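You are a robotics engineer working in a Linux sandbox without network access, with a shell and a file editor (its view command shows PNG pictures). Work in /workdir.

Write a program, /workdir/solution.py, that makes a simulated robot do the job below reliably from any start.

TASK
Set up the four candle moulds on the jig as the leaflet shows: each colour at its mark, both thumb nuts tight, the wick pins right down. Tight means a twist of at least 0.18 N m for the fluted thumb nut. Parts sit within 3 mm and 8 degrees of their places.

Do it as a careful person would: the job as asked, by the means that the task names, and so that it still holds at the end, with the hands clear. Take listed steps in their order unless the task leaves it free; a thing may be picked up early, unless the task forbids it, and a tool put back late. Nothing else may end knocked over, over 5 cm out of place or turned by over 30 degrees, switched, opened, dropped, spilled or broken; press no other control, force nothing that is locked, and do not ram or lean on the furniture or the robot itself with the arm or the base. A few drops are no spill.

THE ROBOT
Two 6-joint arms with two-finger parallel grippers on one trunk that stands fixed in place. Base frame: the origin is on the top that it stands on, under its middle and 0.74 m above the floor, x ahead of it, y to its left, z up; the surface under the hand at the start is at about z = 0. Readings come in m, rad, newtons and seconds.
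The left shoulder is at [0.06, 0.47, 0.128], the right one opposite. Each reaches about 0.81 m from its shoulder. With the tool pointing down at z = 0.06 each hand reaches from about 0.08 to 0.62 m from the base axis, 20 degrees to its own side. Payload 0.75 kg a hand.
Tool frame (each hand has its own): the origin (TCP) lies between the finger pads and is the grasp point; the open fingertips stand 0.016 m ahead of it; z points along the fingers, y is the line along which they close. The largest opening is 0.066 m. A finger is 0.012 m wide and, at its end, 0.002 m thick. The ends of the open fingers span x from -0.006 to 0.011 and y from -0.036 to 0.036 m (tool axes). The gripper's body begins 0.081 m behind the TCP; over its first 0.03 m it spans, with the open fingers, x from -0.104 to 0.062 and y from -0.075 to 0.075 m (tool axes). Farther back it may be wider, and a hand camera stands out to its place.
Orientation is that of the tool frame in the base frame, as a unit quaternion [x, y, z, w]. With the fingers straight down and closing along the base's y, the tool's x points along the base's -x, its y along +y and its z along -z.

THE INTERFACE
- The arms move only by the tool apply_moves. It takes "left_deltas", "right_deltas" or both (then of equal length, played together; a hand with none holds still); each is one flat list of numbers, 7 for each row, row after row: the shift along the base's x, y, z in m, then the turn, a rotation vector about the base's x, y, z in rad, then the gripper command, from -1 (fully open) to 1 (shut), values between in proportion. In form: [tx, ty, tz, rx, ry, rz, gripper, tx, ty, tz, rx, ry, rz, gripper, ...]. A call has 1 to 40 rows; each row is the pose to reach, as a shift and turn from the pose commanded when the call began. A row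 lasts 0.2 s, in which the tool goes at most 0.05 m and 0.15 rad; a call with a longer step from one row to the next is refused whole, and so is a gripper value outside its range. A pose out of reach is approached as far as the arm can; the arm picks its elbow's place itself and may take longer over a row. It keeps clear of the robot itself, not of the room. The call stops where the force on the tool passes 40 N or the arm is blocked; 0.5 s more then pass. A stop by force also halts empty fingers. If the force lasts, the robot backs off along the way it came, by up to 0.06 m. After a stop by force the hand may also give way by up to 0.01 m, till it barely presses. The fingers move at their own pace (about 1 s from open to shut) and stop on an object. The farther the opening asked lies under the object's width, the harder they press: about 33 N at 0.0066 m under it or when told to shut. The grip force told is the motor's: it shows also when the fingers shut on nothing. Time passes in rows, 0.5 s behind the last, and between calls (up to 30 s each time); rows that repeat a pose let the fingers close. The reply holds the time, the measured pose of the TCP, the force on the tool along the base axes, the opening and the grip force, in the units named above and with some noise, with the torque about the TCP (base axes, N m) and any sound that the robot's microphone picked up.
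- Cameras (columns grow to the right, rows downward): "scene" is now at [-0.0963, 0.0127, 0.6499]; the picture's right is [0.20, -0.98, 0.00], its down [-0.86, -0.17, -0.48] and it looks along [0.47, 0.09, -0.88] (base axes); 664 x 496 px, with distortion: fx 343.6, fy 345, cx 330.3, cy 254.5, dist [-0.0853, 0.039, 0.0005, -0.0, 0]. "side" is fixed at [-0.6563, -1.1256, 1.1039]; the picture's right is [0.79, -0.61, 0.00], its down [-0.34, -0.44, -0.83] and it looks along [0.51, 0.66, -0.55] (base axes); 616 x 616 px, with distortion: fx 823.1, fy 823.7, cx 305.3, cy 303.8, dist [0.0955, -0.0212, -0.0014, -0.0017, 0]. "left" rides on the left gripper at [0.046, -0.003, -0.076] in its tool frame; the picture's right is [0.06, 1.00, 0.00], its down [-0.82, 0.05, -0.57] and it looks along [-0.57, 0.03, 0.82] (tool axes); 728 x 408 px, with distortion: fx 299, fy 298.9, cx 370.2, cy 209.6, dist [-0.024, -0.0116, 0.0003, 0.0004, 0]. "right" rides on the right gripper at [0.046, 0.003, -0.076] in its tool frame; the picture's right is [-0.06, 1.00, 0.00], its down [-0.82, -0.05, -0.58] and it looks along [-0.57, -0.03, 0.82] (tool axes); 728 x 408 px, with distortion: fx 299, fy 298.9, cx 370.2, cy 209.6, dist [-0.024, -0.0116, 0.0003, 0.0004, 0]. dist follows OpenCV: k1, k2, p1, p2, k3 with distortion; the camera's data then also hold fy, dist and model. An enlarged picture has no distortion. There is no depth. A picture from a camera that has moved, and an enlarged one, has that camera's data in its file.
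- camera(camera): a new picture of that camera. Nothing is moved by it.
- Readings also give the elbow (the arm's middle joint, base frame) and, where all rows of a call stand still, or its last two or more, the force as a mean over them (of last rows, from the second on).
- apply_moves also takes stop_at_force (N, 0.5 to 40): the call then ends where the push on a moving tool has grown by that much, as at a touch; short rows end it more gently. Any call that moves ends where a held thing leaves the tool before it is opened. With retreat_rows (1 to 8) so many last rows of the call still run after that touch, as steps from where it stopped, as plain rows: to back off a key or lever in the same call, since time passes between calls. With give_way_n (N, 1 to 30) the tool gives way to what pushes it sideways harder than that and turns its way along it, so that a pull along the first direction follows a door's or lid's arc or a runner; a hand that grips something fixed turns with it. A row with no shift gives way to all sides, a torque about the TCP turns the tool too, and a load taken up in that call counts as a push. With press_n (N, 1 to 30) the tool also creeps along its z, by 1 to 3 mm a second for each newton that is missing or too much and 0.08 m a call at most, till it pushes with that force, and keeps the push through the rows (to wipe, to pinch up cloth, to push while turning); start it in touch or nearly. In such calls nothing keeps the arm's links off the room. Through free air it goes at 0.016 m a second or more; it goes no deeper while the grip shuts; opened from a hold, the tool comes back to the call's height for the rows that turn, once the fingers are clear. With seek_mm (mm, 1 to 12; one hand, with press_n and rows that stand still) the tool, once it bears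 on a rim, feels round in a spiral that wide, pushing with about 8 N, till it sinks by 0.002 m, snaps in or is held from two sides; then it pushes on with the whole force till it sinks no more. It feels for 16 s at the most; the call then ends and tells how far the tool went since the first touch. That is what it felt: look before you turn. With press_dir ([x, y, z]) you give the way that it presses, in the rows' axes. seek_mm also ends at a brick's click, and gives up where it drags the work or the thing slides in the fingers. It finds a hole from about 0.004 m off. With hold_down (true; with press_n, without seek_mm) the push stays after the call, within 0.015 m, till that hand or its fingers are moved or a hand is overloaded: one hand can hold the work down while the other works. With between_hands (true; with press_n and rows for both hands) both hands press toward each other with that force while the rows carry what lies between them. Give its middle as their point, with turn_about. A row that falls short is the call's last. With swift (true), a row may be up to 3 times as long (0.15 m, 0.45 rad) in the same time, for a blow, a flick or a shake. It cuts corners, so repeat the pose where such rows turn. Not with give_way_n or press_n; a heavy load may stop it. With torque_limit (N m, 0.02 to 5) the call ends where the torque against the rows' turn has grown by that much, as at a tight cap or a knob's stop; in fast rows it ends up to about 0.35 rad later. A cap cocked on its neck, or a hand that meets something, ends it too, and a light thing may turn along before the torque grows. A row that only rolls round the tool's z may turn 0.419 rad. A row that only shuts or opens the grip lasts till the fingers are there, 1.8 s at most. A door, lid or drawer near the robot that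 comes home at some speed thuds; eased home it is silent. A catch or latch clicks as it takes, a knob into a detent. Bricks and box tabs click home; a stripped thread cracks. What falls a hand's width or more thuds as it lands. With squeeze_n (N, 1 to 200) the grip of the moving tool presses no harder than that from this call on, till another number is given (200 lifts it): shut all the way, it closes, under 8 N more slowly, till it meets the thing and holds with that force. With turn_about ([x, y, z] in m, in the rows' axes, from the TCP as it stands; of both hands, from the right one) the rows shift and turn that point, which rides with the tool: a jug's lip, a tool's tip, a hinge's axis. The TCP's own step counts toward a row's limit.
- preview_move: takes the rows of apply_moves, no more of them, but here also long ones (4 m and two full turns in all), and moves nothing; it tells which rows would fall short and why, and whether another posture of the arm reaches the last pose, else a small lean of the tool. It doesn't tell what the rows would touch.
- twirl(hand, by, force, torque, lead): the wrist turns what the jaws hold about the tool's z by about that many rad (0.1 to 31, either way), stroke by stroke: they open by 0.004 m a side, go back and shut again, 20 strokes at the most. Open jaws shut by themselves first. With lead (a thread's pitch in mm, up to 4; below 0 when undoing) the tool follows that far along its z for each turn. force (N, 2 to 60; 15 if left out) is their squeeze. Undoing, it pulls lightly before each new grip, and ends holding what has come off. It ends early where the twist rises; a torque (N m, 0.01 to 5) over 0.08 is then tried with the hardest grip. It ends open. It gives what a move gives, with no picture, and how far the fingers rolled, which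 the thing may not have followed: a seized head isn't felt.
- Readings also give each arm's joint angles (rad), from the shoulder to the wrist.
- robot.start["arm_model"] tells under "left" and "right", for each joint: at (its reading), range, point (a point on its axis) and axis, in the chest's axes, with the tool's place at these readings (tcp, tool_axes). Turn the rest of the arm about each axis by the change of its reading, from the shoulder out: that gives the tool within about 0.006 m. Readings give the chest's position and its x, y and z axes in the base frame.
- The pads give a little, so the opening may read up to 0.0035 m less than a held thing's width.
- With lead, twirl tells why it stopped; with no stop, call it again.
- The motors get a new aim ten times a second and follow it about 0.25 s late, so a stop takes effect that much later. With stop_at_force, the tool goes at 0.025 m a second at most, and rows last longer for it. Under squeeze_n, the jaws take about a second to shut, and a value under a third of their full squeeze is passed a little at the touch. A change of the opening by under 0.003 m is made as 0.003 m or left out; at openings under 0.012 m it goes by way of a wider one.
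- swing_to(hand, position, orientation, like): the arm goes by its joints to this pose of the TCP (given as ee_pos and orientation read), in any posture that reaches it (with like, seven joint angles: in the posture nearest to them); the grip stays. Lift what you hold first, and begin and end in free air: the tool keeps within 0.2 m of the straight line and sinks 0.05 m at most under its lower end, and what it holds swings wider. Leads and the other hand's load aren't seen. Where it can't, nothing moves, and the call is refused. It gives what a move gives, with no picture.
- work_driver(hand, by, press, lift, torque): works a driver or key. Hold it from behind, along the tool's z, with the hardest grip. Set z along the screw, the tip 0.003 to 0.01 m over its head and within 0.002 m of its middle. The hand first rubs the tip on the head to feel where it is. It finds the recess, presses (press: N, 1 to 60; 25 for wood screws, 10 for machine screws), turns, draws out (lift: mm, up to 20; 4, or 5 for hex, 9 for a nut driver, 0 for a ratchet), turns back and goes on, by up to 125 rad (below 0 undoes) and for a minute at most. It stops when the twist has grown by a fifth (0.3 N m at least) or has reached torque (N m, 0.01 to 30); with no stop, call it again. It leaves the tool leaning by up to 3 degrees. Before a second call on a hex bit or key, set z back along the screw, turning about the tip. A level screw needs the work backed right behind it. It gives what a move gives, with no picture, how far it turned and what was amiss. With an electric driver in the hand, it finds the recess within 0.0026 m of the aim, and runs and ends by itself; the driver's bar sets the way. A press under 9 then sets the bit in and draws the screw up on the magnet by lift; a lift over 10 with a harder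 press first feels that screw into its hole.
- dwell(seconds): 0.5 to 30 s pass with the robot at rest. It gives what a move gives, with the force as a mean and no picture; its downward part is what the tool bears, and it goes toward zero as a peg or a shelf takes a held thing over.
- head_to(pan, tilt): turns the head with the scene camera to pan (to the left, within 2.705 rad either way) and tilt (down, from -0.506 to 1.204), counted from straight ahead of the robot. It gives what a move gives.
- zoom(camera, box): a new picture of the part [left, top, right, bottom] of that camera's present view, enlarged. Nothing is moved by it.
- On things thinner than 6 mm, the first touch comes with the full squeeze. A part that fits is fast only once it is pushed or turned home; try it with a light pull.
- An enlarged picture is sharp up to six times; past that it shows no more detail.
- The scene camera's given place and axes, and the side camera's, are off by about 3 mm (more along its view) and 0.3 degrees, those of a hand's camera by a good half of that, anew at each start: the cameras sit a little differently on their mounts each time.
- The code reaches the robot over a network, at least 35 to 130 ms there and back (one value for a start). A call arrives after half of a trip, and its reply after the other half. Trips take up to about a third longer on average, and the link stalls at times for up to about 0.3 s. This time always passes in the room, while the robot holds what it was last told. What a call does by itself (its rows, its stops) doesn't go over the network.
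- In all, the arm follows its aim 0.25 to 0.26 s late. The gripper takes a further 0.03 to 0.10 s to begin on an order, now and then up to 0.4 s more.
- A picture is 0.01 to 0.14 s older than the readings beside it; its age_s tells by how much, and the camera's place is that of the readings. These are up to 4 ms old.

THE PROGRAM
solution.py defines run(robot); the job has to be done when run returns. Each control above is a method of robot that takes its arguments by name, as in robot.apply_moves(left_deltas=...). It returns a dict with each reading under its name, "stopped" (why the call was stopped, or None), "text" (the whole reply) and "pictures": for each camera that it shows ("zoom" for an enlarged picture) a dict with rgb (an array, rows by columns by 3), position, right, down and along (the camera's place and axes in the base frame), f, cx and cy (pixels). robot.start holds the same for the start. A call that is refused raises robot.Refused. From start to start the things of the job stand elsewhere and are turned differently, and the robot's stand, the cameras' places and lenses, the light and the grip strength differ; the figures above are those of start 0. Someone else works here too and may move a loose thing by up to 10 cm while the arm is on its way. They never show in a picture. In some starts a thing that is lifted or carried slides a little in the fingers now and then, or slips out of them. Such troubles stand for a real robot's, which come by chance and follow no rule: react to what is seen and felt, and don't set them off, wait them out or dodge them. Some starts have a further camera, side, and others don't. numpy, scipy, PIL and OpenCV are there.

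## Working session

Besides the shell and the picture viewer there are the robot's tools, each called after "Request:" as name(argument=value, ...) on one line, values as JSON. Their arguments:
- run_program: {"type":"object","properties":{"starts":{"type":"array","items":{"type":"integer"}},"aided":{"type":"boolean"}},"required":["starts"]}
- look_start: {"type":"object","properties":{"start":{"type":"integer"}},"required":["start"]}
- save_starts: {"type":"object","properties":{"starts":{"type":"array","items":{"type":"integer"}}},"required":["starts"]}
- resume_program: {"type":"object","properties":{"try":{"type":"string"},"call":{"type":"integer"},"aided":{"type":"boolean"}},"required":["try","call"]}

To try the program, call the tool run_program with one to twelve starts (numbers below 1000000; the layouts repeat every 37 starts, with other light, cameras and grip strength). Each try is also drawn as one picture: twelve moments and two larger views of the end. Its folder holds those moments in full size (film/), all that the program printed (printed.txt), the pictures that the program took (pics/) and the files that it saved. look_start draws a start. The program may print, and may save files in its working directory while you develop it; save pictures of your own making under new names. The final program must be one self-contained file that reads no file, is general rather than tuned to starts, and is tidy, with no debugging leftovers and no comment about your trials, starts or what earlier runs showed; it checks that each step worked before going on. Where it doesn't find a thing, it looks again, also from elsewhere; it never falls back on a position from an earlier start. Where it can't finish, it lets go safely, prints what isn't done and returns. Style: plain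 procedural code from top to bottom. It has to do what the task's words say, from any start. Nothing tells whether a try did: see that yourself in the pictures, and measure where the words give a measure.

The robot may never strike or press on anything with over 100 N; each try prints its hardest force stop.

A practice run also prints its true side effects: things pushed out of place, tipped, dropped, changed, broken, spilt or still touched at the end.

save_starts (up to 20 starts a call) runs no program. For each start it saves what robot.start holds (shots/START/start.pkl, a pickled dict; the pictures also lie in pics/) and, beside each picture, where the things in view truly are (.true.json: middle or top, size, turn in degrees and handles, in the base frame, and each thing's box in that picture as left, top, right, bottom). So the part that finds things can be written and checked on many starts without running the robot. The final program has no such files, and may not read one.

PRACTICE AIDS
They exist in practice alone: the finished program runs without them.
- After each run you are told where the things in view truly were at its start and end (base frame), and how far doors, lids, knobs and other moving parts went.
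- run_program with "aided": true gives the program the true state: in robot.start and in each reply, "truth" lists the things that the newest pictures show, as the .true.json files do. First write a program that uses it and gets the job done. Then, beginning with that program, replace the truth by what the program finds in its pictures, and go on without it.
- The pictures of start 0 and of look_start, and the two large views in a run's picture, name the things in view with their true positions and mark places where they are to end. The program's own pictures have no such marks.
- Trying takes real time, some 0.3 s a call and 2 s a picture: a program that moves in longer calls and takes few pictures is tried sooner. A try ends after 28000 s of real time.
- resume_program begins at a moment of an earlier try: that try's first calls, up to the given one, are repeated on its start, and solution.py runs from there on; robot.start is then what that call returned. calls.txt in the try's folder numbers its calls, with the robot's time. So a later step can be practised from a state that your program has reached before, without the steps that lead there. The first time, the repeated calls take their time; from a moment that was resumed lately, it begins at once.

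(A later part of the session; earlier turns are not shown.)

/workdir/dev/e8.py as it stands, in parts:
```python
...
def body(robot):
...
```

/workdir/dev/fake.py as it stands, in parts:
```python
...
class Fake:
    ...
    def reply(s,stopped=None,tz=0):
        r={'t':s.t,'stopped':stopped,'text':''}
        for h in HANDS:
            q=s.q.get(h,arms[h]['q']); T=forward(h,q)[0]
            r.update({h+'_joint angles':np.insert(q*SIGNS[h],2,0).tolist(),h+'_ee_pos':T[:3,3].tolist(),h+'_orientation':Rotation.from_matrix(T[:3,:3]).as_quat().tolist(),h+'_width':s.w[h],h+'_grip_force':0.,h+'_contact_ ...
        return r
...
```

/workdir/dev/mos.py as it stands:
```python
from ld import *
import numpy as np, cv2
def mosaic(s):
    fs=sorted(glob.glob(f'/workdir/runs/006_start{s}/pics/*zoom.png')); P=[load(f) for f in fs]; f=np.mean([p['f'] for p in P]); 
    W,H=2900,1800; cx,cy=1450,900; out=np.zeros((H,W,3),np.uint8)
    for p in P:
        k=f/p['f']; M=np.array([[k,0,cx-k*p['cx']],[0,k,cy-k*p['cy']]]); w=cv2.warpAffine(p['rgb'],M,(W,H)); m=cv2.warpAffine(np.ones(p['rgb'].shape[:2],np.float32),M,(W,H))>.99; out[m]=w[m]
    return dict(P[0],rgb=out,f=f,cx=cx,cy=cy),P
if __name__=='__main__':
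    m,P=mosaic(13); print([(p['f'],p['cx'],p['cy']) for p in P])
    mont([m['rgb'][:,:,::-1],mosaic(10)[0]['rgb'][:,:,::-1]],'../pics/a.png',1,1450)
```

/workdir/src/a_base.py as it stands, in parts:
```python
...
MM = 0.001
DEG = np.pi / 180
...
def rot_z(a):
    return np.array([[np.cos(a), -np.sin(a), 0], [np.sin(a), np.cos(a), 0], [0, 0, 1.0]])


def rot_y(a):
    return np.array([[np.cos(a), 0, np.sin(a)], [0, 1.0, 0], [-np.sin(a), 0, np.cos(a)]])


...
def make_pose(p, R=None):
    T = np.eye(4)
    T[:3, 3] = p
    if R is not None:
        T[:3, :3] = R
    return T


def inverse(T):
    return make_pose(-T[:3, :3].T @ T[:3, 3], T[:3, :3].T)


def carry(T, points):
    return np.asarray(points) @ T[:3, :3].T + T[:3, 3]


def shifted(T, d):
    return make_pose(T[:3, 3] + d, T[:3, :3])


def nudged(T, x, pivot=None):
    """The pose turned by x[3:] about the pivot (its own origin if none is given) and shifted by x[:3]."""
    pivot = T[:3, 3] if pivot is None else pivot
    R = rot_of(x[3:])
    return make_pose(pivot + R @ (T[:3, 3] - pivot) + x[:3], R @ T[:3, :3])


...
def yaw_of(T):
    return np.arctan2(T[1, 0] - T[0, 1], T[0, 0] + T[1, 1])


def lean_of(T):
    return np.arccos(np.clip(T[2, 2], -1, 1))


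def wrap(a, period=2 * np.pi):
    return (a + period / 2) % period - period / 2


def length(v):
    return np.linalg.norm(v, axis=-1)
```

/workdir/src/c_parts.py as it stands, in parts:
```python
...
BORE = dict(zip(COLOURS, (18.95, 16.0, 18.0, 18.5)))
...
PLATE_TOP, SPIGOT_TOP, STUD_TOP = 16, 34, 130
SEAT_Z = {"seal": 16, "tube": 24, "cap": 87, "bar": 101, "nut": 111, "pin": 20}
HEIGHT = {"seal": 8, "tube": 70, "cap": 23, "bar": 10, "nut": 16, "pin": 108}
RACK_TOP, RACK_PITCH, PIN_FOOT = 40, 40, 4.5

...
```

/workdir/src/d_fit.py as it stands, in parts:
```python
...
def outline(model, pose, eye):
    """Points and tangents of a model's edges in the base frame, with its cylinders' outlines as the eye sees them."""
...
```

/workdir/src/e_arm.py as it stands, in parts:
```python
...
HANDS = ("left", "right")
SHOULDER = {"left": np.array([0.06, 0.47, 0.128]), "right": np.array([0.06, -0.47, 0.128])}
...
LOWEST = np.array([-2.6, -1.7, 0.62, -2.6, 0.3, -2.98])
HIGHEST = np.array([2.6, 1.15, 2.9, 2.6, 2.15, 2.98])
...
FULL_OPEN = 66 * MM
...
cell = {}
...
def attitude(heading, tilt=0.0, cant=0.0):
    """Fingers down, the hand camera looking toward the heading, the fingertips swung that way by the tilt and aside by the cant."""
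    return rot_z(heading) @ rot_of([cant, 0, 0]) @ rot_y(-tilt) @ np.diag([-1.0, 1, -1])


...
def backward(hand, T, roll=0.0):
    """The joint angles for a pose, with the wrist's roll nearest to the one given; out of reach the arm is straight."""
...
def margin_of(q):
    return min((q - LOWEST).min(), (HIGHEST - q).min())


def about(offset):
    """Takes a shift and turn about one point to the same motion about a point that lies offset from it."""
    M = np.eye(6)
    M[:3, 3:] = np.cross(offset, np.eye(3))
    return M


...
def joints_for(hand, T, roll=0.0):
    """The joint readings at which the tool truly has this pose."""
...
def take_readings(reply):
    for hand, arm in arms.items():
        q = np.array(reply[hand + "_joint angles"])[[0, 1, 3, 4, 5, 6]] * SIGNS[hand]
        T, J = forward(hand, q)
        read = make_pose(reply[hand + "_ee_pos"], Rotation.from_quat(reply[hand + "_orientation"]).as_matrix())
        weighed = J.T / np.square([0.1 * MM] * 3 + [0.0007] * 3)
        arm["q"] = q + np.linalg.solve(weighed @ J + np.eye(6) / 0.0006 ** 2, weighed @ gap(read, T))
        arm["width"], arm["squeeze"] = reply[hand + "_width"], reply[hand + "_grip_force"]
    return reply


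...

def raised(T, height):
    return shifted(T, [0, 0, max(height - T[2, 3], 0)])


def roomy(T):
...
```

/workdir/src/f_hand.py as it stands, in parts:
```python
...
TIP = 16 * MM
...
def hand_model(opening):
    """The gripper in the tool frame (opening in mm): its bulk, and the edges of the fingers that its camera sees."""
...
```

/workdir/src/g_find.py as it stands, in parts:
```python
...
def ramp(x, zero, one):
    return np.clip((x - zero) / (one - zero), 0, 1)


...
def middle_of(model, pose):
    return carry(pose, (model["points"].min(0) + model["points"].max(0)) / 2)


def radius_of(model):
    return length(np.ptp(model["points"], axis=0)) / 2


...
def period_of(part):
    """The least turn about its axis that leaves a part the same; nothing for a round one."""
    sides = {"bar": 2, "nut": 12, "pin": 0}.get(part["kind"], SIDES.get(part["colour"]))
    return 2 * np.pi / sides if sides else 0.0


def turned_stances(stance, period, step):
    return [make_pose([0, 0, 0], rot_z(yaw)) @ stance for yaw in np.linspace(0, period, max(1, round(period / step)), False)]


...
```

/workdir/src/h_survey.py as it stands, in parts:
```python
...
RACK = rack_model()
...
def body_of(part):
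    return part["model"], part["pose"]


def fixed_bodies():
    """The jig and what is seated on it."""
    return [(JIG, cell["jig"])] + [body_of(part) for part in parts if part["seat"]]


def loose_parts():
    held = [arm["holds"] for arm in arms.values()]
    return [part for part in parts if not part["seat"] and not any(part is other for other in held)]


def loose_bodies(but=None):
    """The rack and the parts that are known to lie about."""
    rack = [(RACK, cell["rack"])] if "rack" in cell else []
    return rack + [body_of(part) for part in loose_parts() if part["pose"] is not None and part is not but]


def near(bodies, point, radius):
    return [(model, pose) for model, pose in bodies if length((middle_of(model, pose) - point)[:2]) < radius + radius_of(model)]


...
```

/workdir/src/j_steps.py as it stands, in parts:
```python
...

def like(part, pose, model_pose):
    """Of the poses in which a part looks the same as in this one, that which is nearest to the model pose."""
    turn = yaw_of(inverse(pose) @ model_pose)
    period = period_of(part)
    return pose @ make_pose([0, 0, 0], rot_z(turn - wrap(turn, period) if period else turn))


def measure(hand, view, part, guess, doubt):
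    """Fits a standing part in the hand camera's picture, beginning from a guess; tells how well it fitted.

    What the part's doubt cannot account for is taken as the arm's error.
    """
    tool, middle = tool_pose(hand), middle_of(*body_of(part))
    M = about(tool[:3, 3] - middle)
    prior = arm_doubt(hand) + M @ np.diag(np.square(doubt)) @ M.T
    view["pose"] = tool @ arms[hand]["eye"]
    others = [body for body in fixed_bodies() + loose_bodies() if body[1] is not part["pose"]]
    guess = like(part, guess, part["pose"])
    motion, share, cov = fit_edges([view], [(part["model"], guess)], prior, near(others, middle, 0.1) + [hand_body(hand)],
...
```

View /workdir/start0/pics/000_scene.png

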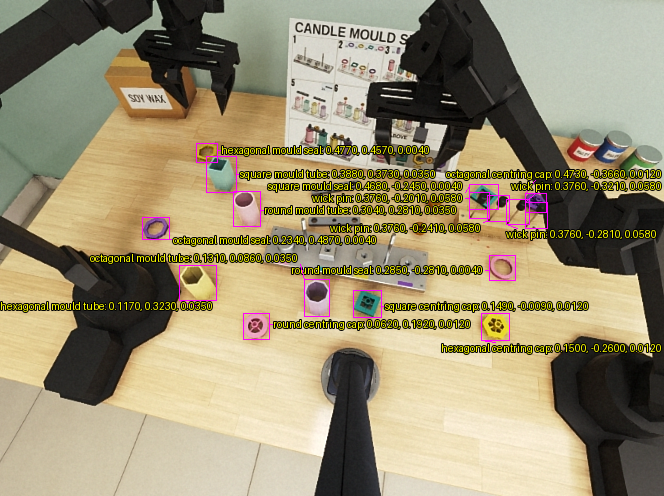

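```bash
cd /workdir/runs/014_start10; grep -v -e relax -e travel -e glide -e take_bear out.txt | sed 's/  */ /g' | awk '$1>=505 && $1<=541' | cut -c1-210; echo ...;  grep -v -e relax -e travel -e take_bear out.txt | sed 's/  */ /g' | awk '$1>=683 && $1<=718' | cut -c1-170
```

```text
506 762 set_fingers left 40.00 w 39.60 N 0.20 moved [-0.33 -0.4 0.03 0.14 -0.12 -0.09]
507 762 nut 0.82 [0.03 0.32 1.18] yaw 11.87 lean 0.09
510 774 roll -5.40 q5 -2.59 T [0.11, 0.06, -0.05] F [3.9, -4.0, -0.3] w 39.60 N 0.10 off [-0.54 -0.04 -0.81] [0.2 0.06] None
511 774 nut 0.85 [-0.5 0.14 0.52] yaw 10.44 lean 0.07
514 777 set_fingers left 0.00 w 28.60 N 14.40 moved [-0.64 -0.47 0. -0.04 0.1 -0.13]
515 780 stop the left arm was stopped: stopped in row 11 (left hand): the torque grew by the amount asked; the commanded pose is now the measured one
515 780 roll 1.40 q5 -1.30 T [0.22, 0.14, -0.16] F [-1.9, 0.0, 0.2] w 27.10 N 13.20 off [-6.77 -4.24 -0.36] [-1.53 -0.72] None
517 782 set_fingers left 0.00 w 27.00 N 24.20 moved [-0.04 -0.13 0.14 0.24 -0.21 0.35]
518 783 tighten -129.70 1.83 [-0.16, -0.25, 0.09] 26.80 None
519 784 tighten -128.31 2.44 [-0.12, -0.19, 0.17] 26.80 None
520 785 tighten -126.67 2.81 [-0.08, -0.06, 0.2] 26.80 None
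521 786 tighten -124.32 2.45 [-0.14, -0.09, 0.27] 26.70 None
522 787 tighten -121.07 1.21 [-0.12, -0.25, 0.0] 26.40 None
523 788 tighten -118.97 1.10 [-0.09, -0.14, 0.03] 26.10 None
524 789 tighten -117.13 1.27 [-0.1, -0.17, 0.04] 25.80 None
525 790 tighten -115.42 1.56 [-0.08, -0.16, 0.03] 25.60 None
526 791 tighten -113.63 1.77 [-0.13, -0.15, 0.12] 25.30 None
527 792 tighten -112.29 2.42 [-0.2, 0.03, 0.24] 25.30 None
528 793 tighten -110.67 2.80 [-0.12, -0.07, 0.17] 25.20 None
529 794 tighten -107.55 1.69 [-0.04, 0.1, 0.13] 24.80 None
530 796 tighten -106.82 2.96 [-0.23, -0.03, 0.23] 24.80 None
531 796 tighten -104.56 2.69 [-0.29, -0.06, 0.26] 24.40 None
532 798 tighten -103.37 3.51 [-0.27, -0.1, 0.28] 24.40 None
533 799 tighten -100.68 2.82 [-0.05, -0.13, 0.27] 24.30 None
534 800 tighten -98.59 2.73 [-0.09, -0.21, 0.31] 24.10 None
535 801 tighten -96.53 2.66 [-0.34, -0.15, 0.35] 24.10 None
537 802 set_fingers left 40.00 w 40.00 N 0.10 moved [ 0.51 0.14 0.5 -0.1 -0.03 0.57]
538 802 nut 0.89 [-0.54 0.58 0.13] yaw 5.90 lean 0.29
540 804 measure left nut 0.79 arm [ 0.05 -0.03 0. 0. 0.01 -0. ] part [290.07 287.5 110.66] 0.71 0.97
540 804 ===== nut -> table left 7.33 take [327.17 16. 0. 0. ] 40.80 put [300. 16. 0. 0.] 40.80 at [504.31 69.15 0. ]
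...
683 1078 roll -5.40 q5 -2.60 T [-0.02, 0.04, 0.0] F [5.6, -6.8, -0.6] w 39.40 N 0.10 off [ 1.16 2.38 -0.18] [-0.06 -0.08] None
684 1078 nut 0.88 [-0.29 -0.18 0.43] yaw -5.96 lean 0.17
685 1080 glide left moved [ 0.39 -2.67 -3.04] off [ 1.49 -0.63 0.31 -0.32 -0.27 -0.18] F [-1.8, 1.6, 2.5] w 39.40
686 1081 glide left moved [-1.74 1.86 4.16] off [-0.25 1.23 -0.54 0.13 0.09 -0.31] F [-1.4, 1.3, -7.9] w 39.40
687 1081 glide left moved [ 0.22 -0.47 -4.61] off [-0.03 0.76 -0.15 -0.08 0.1 -0.01] F [1.9, -2.7, 5.8] w 39.40
689 1084 set_fingers left 0.00 w 28.60 N 13.40 moved [-0.06 0.28 -0.75 0.04 0.02 0. ]
690 1088 stop the left arm was stopped: stopped in row 11 (left hand): the torque grew by the amount asked; the commanded pose is now the measured one
690 1088 roll 1.40 q5 -1.37 T [0.14, 0.06, -0.11] F [0.4, -2.2, -0.3] w 29.00 N 14.20 off [-2.51 -1.57 -0.91] [-0.58 0.2 ] None
692 1089 set_fingers left 0.00 w 28.50 N 23.40 moved [-0.22 -0.06 0.01 0.05 -0.13 0.42]
693 1090 tighten -137.94 2.38 [-0.13, -0.1, 0.21] 28.50 None
694 1091 tighten -137.07 3.51 [0.16, 0.27, 0.3] 28.50 None
695 1092 tighten -134.42 2.85 [-0.1, 0.09, 0.26] 28.60 None
696 1093 tighten -132.67 3.10 [-0.25, 0.01, 0.31] 28.60 None
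697 1094 tighten -130.74 3.17 [-0.29, -0.07, 0.32] 28.60 None
698 1095 tighten -127.82 2.25 [-0.39, -0.11, 0.13] 28.50 None
699 1096 tighten -125.56 1.99 [-0.19, -0.02, 0.17] 28.30 None
700 1097 tighten -123.97 2.40 [-0.24, -0.01, 0.23] 28.30 None
701 1098 tighten -122.03 2.47 [-0.29, -0.1, 0.19] 28.10 None
702 1099 tighten -120.36 2.80 [-0.31, -0.07, 0.18] 28.10 None
703 1100 tighten -118.29 2.72 [-0.32, -0.16, 0.21] 28.10 None
704 1101 tighten -115.87 2.30 [-0.34, -0.14, 0.19] 27.80 None
705 1102 tighten -113.61 2.04 [-0.06, -0.03, 0.23] 27.80 None
706 1103 tighten -111.95 2.39 [-0.35, -0.14, 0.18] 27.80 None
707 1104 tighten -110.04 2.48 [-0.1, -0.05, 0.29] 27.80 None
708 1105 tighten -108.32 2.76 [0.14, 0.06, 0.3] 27.80 None
709 1106 tighten -105.82 2.26 [0.25, 0.33, 0.26] 27.80 None
710 1107 tighten -103.88 2.32 [-0.17, -0.11, 0.26] 27.80 None
711 1108 tighten -102.35 2.79 [-0.37, 0.02, 0.33] 27.80 None
712 1109 tighten -100.34 2.78 [0.02, 0.16, 0.35] 27.80 None
714 1111 set_fingers left 40.00 w 39.80 N 0.00 moved [ 1.34 0.7 0.3 -0.12 -0. 0.29]
715 1111 nut 0.89 [-0.27 0.23 0.06] yaw -3.69 lean 0.22
716 1112 glide left moved [ 2.32 -0.82 32.95] off [ 2.32 -0.82 7.95 -1.18 -0.71 0.85] F [-0.7, 0.0, -7.6] w 39.80
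717 1112 measure left nut 0.84 arm [ 0.01 -0.01 0.02 -0. 0.01 0. ] part [290.37 121.34 110.4 ] -1.63 1.01
717 1112 ===== pin -> pink pin left 10.37 take [105. -32. 0. 0.] 29.60 put [270. -32. 0. 0.] 29.60 at [426.64 -45.38 4.51]
```

```bash
cd /workdir/runs/013_start10; grep -v -e relax out.txt | sed 's/  */ /g' | awk '$1>=60 && $1<=90' | cut -c1-170; cat ../../dev/p2.py
```

```text
 60 92 glide left moved [ -0.63 0.34 -11. ] off [ 0.46 0.61 -0.42 0.23 0. -0.06] F [1.3, -2.4, 6.2] w 6.60
 62 94 set_fingers left 20.00 w 19.60 N 0.10 moved [ 0.1 -0.08 -0.55 0.02 -0.02 -0.05]
 63 95 glide left moved [ 0.76 -0.09 17.02] off [ 0.76 -0.09 -0.58 0.17 -0.15 -0.09] F [-1.0, 1.5, -7.9] w 19.60
 64 95 take_bearings left 0.91 [ 0.31 0.34 0.2 -0.1 -0.06 0.06]
 64 95 measure left yellow seal 0.89 arm [ 0.02 -0.03 -0.02 0. -0. -0. ] part [290.02 166.03 16.5 ] 31.11 0.36
 64 95 ===== purple seal -> purple seal left 0.52 take [285.74 0. 0. 1. ] 20.00 put [449.97 0. 0. 1. ] 20.00 at [325.54 423.87 0. ]
 65 102 travel left [304.29 416.32 64. ] off [ 1.15 0.69 1.24 0.09 -0.03 -0.02] q [-0.21 -0.18 2.35 -0.04 0.99 1.05]
 66 102 measure left purple seal 0.89 arm [-0.17 -0.36 -1.34 0.1 0.01 0.08] part [325.48 423.45 -0.04] 15.72 0.17
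 67 103 glide left moved [ -1.41 -1.13 -33.01] off [-0.36 -0.38 0.93 -0.02 0.08 -0.03] F [2.8, 1.0, 5.3] w 19.60
 68 103 measure left purple seal 0.89 arm [ 0.09 -0.09 0.68 0.03 -0.01 -0. ] part [325.19 423.62 0.16] 15.85 0.19
 69 104 glide left moved [ 0.15 0.79 -13.43] off [ 0.16 0.2 -0.42 -0.15 -0.28 0.03] F [2.3, -0.2, 5.9] w 19.60
 71 106 set_fingers left 0.00 w 6.70 N 24.00 moved [-0. 0.06 -0.22 0.04 0.06 0.04]
 73 107 check_held left 0.90 change [ 0.41 0.15 0.74 -0.22 -0.55 -0.5 ] foot [ 1.73 22.65 18.56] axis [ 0.3 -0.22 -57.3 ]
 76 119 travel left [312.94 77.57 70.63] off [ 1.02 0.89 -0.96 -0.04 -0.22 -0.04] q [-0.98 0.46 1.47 -0.04 1.23 -2.57]
 77 119 check_held left 0.89 change [-0.17 -0.01 0.05 -0.15 -0.51 0.12] foot [ 1.56 22.64 18.61] axis [ 0.81 -0.37 -57.29]
 77 119 take_bearings left 0.86 [-0.54 0.42 -0.94 -0.13 0.22 -0.14]
 77 119 look_ahead purple seal held off [ 0.49 1.5 34.05 0.34 0.14 -0.3 ]
 78 120 glide left moved [-0.53 -1.07 -8.24] off [ 0.01 0.2 -1.24 0.29 0.12 -0.17] F [1.1, -1.6, 4.5] w 6.70
 79 120 check_held left 0.88 change [ 0.04 -0.06 -0.01 0.03 0.17 -0.01] foot [ 1.6 22.58 18.6 ] axis [ 0.65 -0.34 -57.3 ]
 79 120 take_bearings left 0.88 [ 0.05 -0.33 0.14 0.01 0.12 0.03]
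 79 120 look_ahead purple seal held off [ 0.04 -0.01 26. 0.13 0.21 -0.13]
 80 122 glide left moved [ -0.09 -0.34 -11.4 ] off [ 0.03 -0.45 -0.48 -0.12 0.05 0.1 ] F [2.6, -3.6, 4.8] w 6.70
 82 123 set_fingers left 20.00 w 19.10 N 0.10 moved [ 4.93 1.21 0.25 -0.15 -0.61 0.23]
 83 125 glide left moved [-0.09 -0.01 17.04] off [-0.09 -0.01 -0.56 0.1 0.07 0.04] F [-2.2, 2.2, -7.5] w 19.80
 84 125 take_bearings left 0.90 [0.71 0.12 0.1 0.05 0.01 0.02]
 84 125 measure left purple seal 0.81 arm [-0.03 -0.04 0.02 -0. -0.01 0. ] part [290.59 76.6 15.82] -179.99 0.55
 84 125 ===== teal seal -> table right 5.36 take [376.58 0. 0. 1. ] 20.00 put [90. 0. 0. 1.] 20.00 at [ 528.4 -236.82 0. ]
 87 136 travel left [270. 470. 300.] off [-0.01 -0.6 -1.11 -0.14 0.15 -0.09] q [ 0.01 -0.45 1.77 -0.06 1.84 -0.02]
 89 142 travel right [290.4 -30. 190. ] off [-0.88 0.6 0.47 0.25 0.11 0.12] q [ 1.09 0.5 0.97 0. 1.66 -0.48]
 90 142 find_fingers right True
 90 142 take_bearings right 0.86 [-0.48 7.49 -2.2 -0.91 -2.31 -3.37]
from mos import *
exec(src('a','b','c','d','e','f','g','h','i'))
np.set_printoptions(precision=2,suppress=True,linewidth=200)
def prep(s):
    c,P,Q=pickle.load(open(f'/tmp/sv{s}.pkl','rb')); cell.clear(); cell.update(c); parts[:]=P; places[:]=Q; set_up_arms(pickle.load(open(f'../shots/{s}/start.pkl','rb')))
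def seat_until(name):
    for place in places:
        if place['name']==name: return place
        p=[p for p in loose_parts() if (p['kind'],p['colour'])==(place['kind'],place['colour'])][0]; p['pose']=place['pose']; p['seat']=place; place['part']=p
if __name__=='__main__':
  for s in (1,2,3,9,13):
    prep(s); pl=seat_until('left bar'); print(s,cell['jig'][:2,3])
    for pl in [q for q in places if q['kind']=='bar']:
      p=[p for p in loose_parts() if p['kind']=='bar'][0]; pts=obstacles(but=p)
      for h in HANDS:
        for t in (0,16,-16):
          print(pl['name'],h,t,[(round(wrap(hd)/DEG),round(strain(h,gripping(p,pl['pose'],hd,t*DEG),rise_at(p,pl['pose'])),1),round(clearance(gripping(p,pl['pose'],hd,t*DEG),.032,pts)*1000,1)) for hd in headings_of(p,pl['pose'])],'take',[(round(wrap(hd)/DEG),round(strain(h,gripping(p,p['pose'],hd,t*DEG),.025),1),round(clearance(gripping(p,p['pose'],hd,t*DEG),.032,pts)*1000,1)) for hd in headings_of(p,p['pose'])])
      p['pose']=pl['pose']; p['seat']=pl; pl['part']=p
```

```bash
cd /workdir; cp -r src /tmp/src_v1; cat > src/i_plan.py <<'EOF'
# ---------------------------------------------------------------- choosing hand, grip and way

PINCH_Z = {"seal": 5.5, "tube": 56, "cap": 10, "bar": 5.5, "nut": 10.5, "pin": 100}
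TIPS_Z = {"seal": 2.4, "tube": 42, "cap": 4.5, "bar": 1.2, "nut": 3, "pin": 92.5}
MOUTH_Z = {"seal": SPIGOT_TOP, "tube": SPIGOT_TOP, "cap": 94, "bar": STUD_TOP, "nut": STUD_TOP, "pin": 111}
TILTS = (0, 8, -8, 16, -16, 24, -24, 32, -32)
PIN_TILTS = (0, 8, -8, 16, -16, 24, -48, -56)
ODD_TILTS = tuple(sorted(range(-144, 145, 8), key=abs))
OVER_ALL = 0.16
HOPELESS = 1000.0


def width_of(part):
    """What lies between the pads; a seal would squash, so it is taken by its wall."""
    wall = {"tube": 3.3, "cap": 4.9}.get(part["kind"])
    return MM * (2 * (BORE[part["colour"]] + wall) if wall else {"seal": 8, "bar": 20, "nut": 28.8, "pin": 17.6}[part["kind"]])


def offset_of(part):
    """How far from a part's axis the fingers meet."""
    return (BORE[part["colour"]] + 4) * MM if part["kind"] == "seal" else 0.0


def hold_of(part, twist, tilt, cant, side):
    """A grip, as the tool's pose in the part's own frame, with the lowest corner of the fingertips at its proper height."""
    kind = part["kind"]
    R = attitude(twist + (0 if kind == "bar" else 90 * DEG), tilt, cant)
    room = (PINCH_Z[kind] - TIPS_Z[kind] - 7 * abs(np.sin(tilt))) * MM - (width_of(part) / 2 + 4 * MM) * abs(np.sin(cant))
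    depth = np.clip(room / max(np.cos(tilt), 0.01), 4 * MM if abs(tilt) > 36 * DEG else -1, TIP)
    return make_pose([0, 0, PINCH_Z[kind] * MM] - R @ [1.5 * MM, side * offset_of(part), TIP - depth], R)


def styles_for(part, pose, onto_jig):
    """The twists (onto the corners), tilts, cants and sides that a part may be held with.

    A pin goes onto the jig only at tilts at which the hand's camera sees its point.
    """
    kind, odd = part["kind"], not stands(pose)
    tilts = PIN_TILTS if kind == "pin" and onto_jig else ODD_TILTS if odd and not onto_jig else TILTS
    cants = (0, 10, -10, 16, -16) if kind == "bar" and not onto_jig else (0,)
    twists = (0, 30) if odd and part["colour"] == "yellow" and kind != "seal" else (0,)
    return [(twist * DEG, tilt * DEG, cant * DEG, side) for twist in twists for cant in cants for tilt in tilts
            for side in ((1, -1) if kind == "seal" else (0,))]


def look_alikes(part, pose):
    """The poses in which a part fills the same space."""
    ends = [pose, flipped(part, pose)] if part["kind"] in REVERSIBLE and pose[2, 2] < 0.8 else [pose]
    return [spun(end, spin) for end in ends for spin in np.arange(0, 2 * np.pi - 0.01, period_of(part) or 15 * DEG)]


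def obstacles(but=None):
    """Points on everything that the hand must not touch."""
    ring = np.c_[np.cos(np.arange(0, 6.28, 0.1)), np.sin(np.arange(0, 6.28, 0.1)), np.zeros(63)]
    columns = [(np.zeros(3), 0.045, 0.04), (np.zeros(3), 0.025, 0.4)]
    columns += [(SHOULDER[hand] * [1, 1, 0], radius, top) for hand in HANDS for radius, top in ((0.105, 0.025), (0.075, 0.17))]
    points = [foot + ring * radius + [0, 0, z] for foot, radius, top in columns for z in np.arange(top, 0, -0.02)]
    bodies = all_bodies(but)
    return np.vstack(points + [cell["big things"]] + [outline(model, pose, np.array([0, 0, 1.0]))[0] for model, pose in bodies])


def around(points, pose):
    """The obstacles that matter for a grip on a part at a pose; the spigot that it sits on does not."""
    distance = length(points[:, :2] - pose[:2, 3])
    at_station = any(length(place["pose"][:2, 3] - pose[:2, 3]) < 4 * MM for place in places)
    return points[(distance < 0.3) & ((distance > 0.032 * at_station) | (points[:, 2] > (SPIGOT_TOP + 1) * MM))]


def floor_at(points):
    """The height of the table, or of the jig's plate, under each point."""
    return PLATE_TOP * MM * (np.abs(carry(inverse(cell["jig"]), points)[..., :2]) < [0.046, 0.171]).all(-1)


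def off_the_floor(tool, opening):
    """The tool drawn back along its fingers until their tips are clear of the floor."""
    tips = carry(tool, [[x * MM, side * (opening / 2 + 2 * MM), TIP] for x in (-4, 8.5) for side in (-1, 1)])
    lack = max((floor_at(tips) + 1.0 * MM - tips[:, 2]).max(), 0)
    return shifted(tool, tool[:3, 2] * lack / tool[2, 2])


def clearance(tool, opening, points):
    """How far the hand stays from the points, and all but its fingertips from the table."""
    model, local = hand_model(round(opening / MM)), carry(inverse(tool), points)
    local = local[(np.abs(local - [-0.025, 0, -0.1]) < [0.11, 0.1, 0.14]).all(1)]
    gaps = [(local @ planes[:, :3].T - planes[:, 3]).max(1).min() for planes, _ in model["solids"] if len(local)]
    return min(gaps + [carry(tool, model["corners"])[:, 2].min(), 0.02])


def crowding(tool, width, points):
    """A cost for how near the hand comes to other things with a thing of that width, and the opening to come and go with."""
    poses, options = (tool, shifted(tool, [0, 0, 0.025]), shifted(tool, -0.03 * tool[:3, 2])), []
    for spare, price in ((12 * MM, 0), (7 * MM, 1.5)):
        room = min(clearance(pose, min(width + spare, FULL_OPEN), points) for pose in poses)
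        options.append((price + 8 * ramp(room, 10 * MM, 0) ** 2 + 3 * max(0, -room / MM), min(width + spare, FULL_OPEN)))
        if room > 6 * MM:
            break
    return min(options)


def strain(hand, tool, rise, bound=HOPELESS):
    """A cost that grows as the tool slants, and as its pose, or the one above it, comes near the arm's limits."""
    slant = ((np.arcsin(tool[2, 0]) / (14 * DEG)) ** 2 + (np.arcsin(tool[2, 1]) / (7 * DEG)) ** 2) / 2
    if tool[2, 2] > -np.cos(63 * DEG) or abs(tool[2, 1]) > 0.55 or slant > bound or margin_of(backward(hand, tool)) < -0.25:
        return HOPELESS
    low, high = joints_for(hand, tool), joints_for(hand, shifted(tool, [0, 0, rise]))
    if min(margin_of(low), margin_of(high)) < 0:
        return HOPELESS
    stretch = 6 * ramp(high[2], 1.2, LOWEST[2]) ** 2
    return slant + stretch + 3 * ramp(abs(low[5]), 2.7, HIGHEST[5]) + 0.1 * abs(low[5]) + abs(low[3])


def rise_at(part, pose):
    """How far a part has to go straight up to be clear of where it is."""
    if stands(pose) and pose[2, 3] > 10 * MM:
        return max(MOUTH_Z[part["kind"]] * MM - pose[2, 3], 5 * MM) + 12 * MM
    return RACK_TOP * MM + 5 * MM if stands(pose) and part["kind"] == "pin" else 0.025


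def best_grip(hand, part, pose, hold, width, points, bound=HOPELESS):
    """The best way for a hand to have a part in this hold at a pose, or at one that looks the same."""
    best, rise, poses = {"cost": HOPELESS}, rise_at(part, pose), look_alikes(part, pose)
    for least, index in sorted((strain(hand, other @ hold, rise, bound), index) for index, other in enumerate(poses)):
        if least < min(bound, best["cost"]):
            tool = off_the_floor(poses[index] @ hold, width + 7 * MM)
            drawn = length(tool[:3, 3] - (poses[index] @ hold)[:3, 3])
            depth = TIP - carry(inverse(tool) @ poses[index], [0, 0, PINCH_Z[part["kind"]] * MM])[2]
            cost, opening = crowding(tool, width, around(points, pose))
            cost += least + 8 * np.clip(min(3 * MM - depth, drawn - 0.5 * MM) / MM, 0, None)
            if cost < best["cost"]:
                best = {"cost": cost, "pose": poses[index], "tool": tool, "width": width, "opening": opening}
    return best


def best_leg(part, start, target, points, bound, takes):
    """The best way, if it costs less than the bound, for one hand to take a part from a pose to a target.

    takes keeps the grips at that pose from one target to the next.
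    """
    best = {"cost": bound}
    for style in styles_for(part, start, "kind" in target):
        for hand in HANDS:
            width = width_of(part) / np.cos(style[0])
            if (hand, style) not in takes:
                takes[hand, style] = best_grip(hand, part, start, hold_of(part, *style), width, points, best["cost"])
            take = takes[hand, style]
            if take["cost"] < best["cost"]:
                hold = inverse(take["pose"]) @ take["tool"]
                cost = take["cost"] + best_grip(hand, part, target["pose"], hold, width, points, best["cost"] - take["cost"])["cost"]
                if cost < best["cost"]:
                    best = {"cost": cost, "part": part, "hand": hand, "take": take, "to": target}
    return best


def free_spots(radius, points, middle=None):
    """Bare places on the table, those first that both hands reach best, or that are nearest to a middle."""
    grid = np.stack(np.meshgrid(np.arange(0.04, 0.56, 0.015), np.arange(-0.6, 0.6, 0.015), [0.0]), -1).reshape(-1, 3)
    room = cKDTree(points[points[:, 2] < 0.14][:, :2]).query(grid[:, :2])[0] - radius
    far = np.max([length((grid - SHOULDER[hand])[:, :2]) for hand in HANDS], 0) if middle is None else length((grid - middle)[:, :2])
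    order, spots = np.argsort(far + 1.5 * np.maximum(0.045 - room, 0)), []
    for index in order[(room[order] > 0.014) & (floor_at(grid[order]) == 0)]:
        if len(spots) < 4 and all(length(grid[index] - other) > 0.04 for other in spots):
            spots.append(grid[index])
    return spots


def standing_stopovers(part, points, middle=None):
    """Bare places where a part can be stood to change hands or grips."""
    yaws = np.linspace(0, period_of(part), 3 if period_of(part) > 1 else 1, False)
    spots = [] if part["kind"] == "pin" else free_spots(length(part["model"]["points"][:, :2]).max(), points, middle)
    return [{"pose": make_pose(point, rot_z(yaw)), "rest": make_pose(point, rot_z(yaw)), "price": 0} for point in spots for yaw in yaws]


def leaning_stopovers(part, points, middle=None):
    """Ways to put down a part that cannot be stood: a long one is laid on its side, a flat one tips onto its foot when let go."""
    long, stopovers = part["kind"] in ("tube", "pin"), []
    for point in free_spots(radius_of(part["model"]) + 10 * MM, points, middle):
        for lean in (90,) if long else (35, 55, 68, 78):
            for yaw in np.arange(0, 180 if part["kind"] == "tube" else 360, 45) * DEG:
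                pose = resting(part, make_pose([0, 0, 0], rot_z(yaw) @ rot_y(lean * DEG) @ rot_z(90 * DEG)), point)
                stopovers.append({"pose": pose, "rest": pose if long else make_pose(point), "price": 8 if long else (lean / 20) ** 2})
    return stopovers


def plan_move(part, place):
    """The next move toward a place: straight there, or to a stopover if that is far better.

    A pin stops over in another mould, other parts on the table.
    """
    points, takes = obstacles(but=part), {}
    best = best_leg(part, part["pose"], place, points, HOPELESS, takes)
    detour = 5 + 10 * part["stopovers"]
    moulds = [other for other in places if other["kind"] == part["kind"] == "pin" and other["part"] is None and other is not place]
    for worth, stopovers in ((2, lambda: moulds + standing_stopovers(part, points)), (40, lambda: leaning_stopovers(part, points))):
        onwards = {}
        for stopover in stopovers() if best["cost"] > detour + worth else []:
            extra, rest = detour + stopover.get("price", 0), stopover.get("rest", stopover["pose"])
            leg = best_leg(part, part["pose"], stopover, points, best["cost"] - extra, takes)
            if "hand" in leg:
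                if rest.tobytes() not in onwards:
                    onwards[rest.tobytes()] = best_leg(part, rest, place, points, min(best["cost"] - extra, 60), {})["cost"]
                cost = leg["cost"] + extra + onwards[rest.tobytes()]
                best = min(best, dict(leg, cost=cost), key=lambda move: move["cost"])
    return best


def next_move(kind):
    """The best move toward one of the empty places for a kind of part; a part that lies on the jig goes first.

    The pins go first to the moulds farthest from their rack, so that the nearer ones can serve as stopovers.
    """
    empty = [place for place in places if place["kind"] == kind and place["part"] is None]
    spare = [part for part in loose_parts() if part["kind"] == kind and part["pose"] is not None]
    strays = [part for part in spare if floor_at(middle_of(*body_of(part))) > 0]
    if kind == "pin":
        order = sorted((place for place in places if place["kind"] == kind),
                       key=lambda place: -length(place["pose"][:2, 3] - cell.get("rack", np.eye(4))[:2, 3]))
        first = [place["part"] for place in order].index(None)
        empty, spare = [order[first]], [place["part"] for place in order[first:] if place["part"]] + spare
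    best = {"cost": HOPELESS}
    for choice in (strays, spare):
        if best["cost"] > 100:
            for place in empty:
                for part in choice:
                    if part["colour"] == place["colour"] and best["cost"] > 4:
                        best = min(best, plan_move(part, place), key=lambda move: move["cost"])
    return best


EOF
python3 - <<'EOF'
import re
def sub(f,a,b,n=1):
    s=open(f).read(); assert s.count(a)>=1,(f,a); open(f,'w').write(s.replace(a,b) if n==0 else s.replace(a,b,n))
sub('src/c_parts.py','"nut": 111, "pin": 20}','"nut": 111, "pin": 22}')
sub('src/c_parts.py','RACK_TOP, RACK_PITCH, PIN_FOOT = 40, 40, 4.5','REVERSIBLE = ("seal", "tube", "bar")\nRACK_TOP, PIN_FOOT = 40, 4.5')
sub('src/a_base.py','def nudged(','''def spun(T, a):
    """The pose turned about its own z."""
    return T @ make_pose([0, 0, 0], rot_z(a))


def nudged(''')
sub('src/a_base.py','def wrap(','''def stands(T):
    return lean_of(T) < 8 * DEG


def wrap(''')
sub('src/g_find.py','def turned_stances(','''def like(part, pose, model_pose):
    """Of the poses in which a part looks the same as in this one, that which is nearest to the model pose."""
    turn, period = yaw_of(inverse(pose) @ model_pose), period_of(part)
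    return spun(pose, turn - wrap(turn, period) if period else turn)


def flipped(part, pose):
    """The part upside down in the same space."""
    return pose @ make_pose([0, 0, HEIGHT[part["kind"]] * MM], np.diag([1.0, -1, -1]))


def resting(part, pose, point):
    """The pose shifted so that the part rests on a level with its middle over a point of that level."""
    middle, lowest = middle_of(part["model"], pose), carry(pose, part["model"]["points"])[:, 2].min()
    return shifted(pose, point - np.r_[middle[:2], lowest - 0.4 * MM])


def turned_stances(''')
sub('src/h_survey.py','def near(','''def all_bodies(but=None):
    return [body for body in fixed_bodies() + loose_bodies() if but is None or body[1] is not but["pose"]]


def near(''')
sub('src/h_survey.py','''def loose_bodies(but=None):
    """The rack and the parts that are known to lie about."""
    rack = [(RACK, cell["rack"])] if "rack" in cell else []
    return rack + [body_of(part) for part in loose_parts() if part["pose"] is not None and part is not but]''','''def loose_bodies():
    """The rack and the parts that are known to lie about."""
    rack = [(RACK, cell["rack"])] if "rack" in cell else []
    return rack + [body_of(part) for part in loose_parts() if part["pose"] is not None]''')
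sub('src/e_arm.py','''def raised(T, height):
    return shifted(T, [0, 0, max(height - T[2, 3], 0)])''','''def raised(T, height):
    """The pose taken up to a height, and further if the back of a tilted hand hangs lower than its fingertips."""
    overhang = max(0.112 * T[2, 0] + 0.108 * T[2, 2], 0)
    return shifted(T, [0, 0, max(height + overhang - T[2, 3], 0)])''')
sub('src/e_arm.py','''reply[hand + "_grip_force"]
''','''reply[hand + "_grip_force"]
        arm["twist"] = -read[:3, 2] @ reply[hand + "_torque"]
''')
EOF
grep -n "RACK_PITCH" src/*.py; for r in 013_start1 013_start10 013_start2 013_start3 014_start10 012_start1 012_start3; do echo $r; awk '/=====/{k=$5" "$4} /check_held/{a[k]=a[k]" "$5} END{for(i in a) print i":"a[i]}' runs/$r/out.txt | sort | cut -c1-120 | tr '\n' ';' | cut -c1-900; echo; done
```

```text
013_start1
seal pink: 0.79 0.91 0.87 0.84 0.87;seal purple: 0.98 0.88 0.95 0.86 0.91;seal teal: 0.99 0.84 0.91;seal yellow: 0.88 0.87 0.84;

013_start10
-> bar: 0.97 0.92 0.95 0.94 0.96 0.94 0.88 0.93;-> nut: 0.80 0.78 0.72 0.82;cap pink: 0.91 0.86 0.85 0.88;cap purple: 0.84 0.88 0.88 0.86;cap teal: 0.86 0.94 0.95 0.93;cap yellow: 0.85 0.84 0.84 0.84;seal pink: 0.89 0.87 0.88;seal purple: 0.90 0.89 0.88;seal teal: 0.83 0.95 0.95 0.88 0.95;seal yellow: 0.81 0.90 0.90;tube pink: 0.87 0.84 0.87 0.82;tube purple: 0.92 0.83 0.82 0.83;tube teal: 0.86 0.82 0.87 0.88;tube yellow: 0.90 0.90 0.90 0.83;

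013_start2
seal pink: 0.83 0.90 0.84;seal purple: 0.84 0.84 0.82;seal teal: 0.87 0.94 0.81;seal yellow: 0.82 0.78 0.77 0.77;

013_start3
seal pink: 0.80 0.85 0.82;seal purple: 0.99 0.72 0.95 0.87 0.81;seal teal: 0.93 0.89 0.92;seal yellow: 0.95 0.88 0.84;tube pink: 0.88 0.80 0.80 0.80;tube purple: 0.85 0.81 0.79 0.42 Trouble('the;tube teal: 0.90 0.84 0.88 0.80;tube yellow: 0.92 0.84 0.85 0.86;

014_start10
-> nut: 0.84 0.86 0.82 0.81 0.79 0.89;-> pin: 0.93 1.00 0.98 0.95 0.89 0.89 0.98 1.00;: 0.82;

012_start1
cap pink: 0.88 0.94 0.94 0.97 0.97 0.94;cap teal: 0.87 0.94 0.94 0.94;seal pink: 0.78 0.79 0.85 0.82 0.83 0.89 0.85 0.81;seal purple: 0.95 0.90 0.95 0.93 0.90 0.87;seal teal: 0.97 0.87 0.88 0.87;seal yellow: 0.88 0.95 0.94 0.93;tube pink: 0.89 0.83 0.85 0.78;tube teal: 0.88 0.81 0.85 0.80;

012_start3
seal pink: 0.85 0.80 0.91 0.94 0.94 0.88 0.93 0.93 0.88 0.85 0.86 0.88 0.89 0.81 0.85 0.88 0.78 0.81;seal teal: 0.94 0.91 0.88 0.82 0.86;
```

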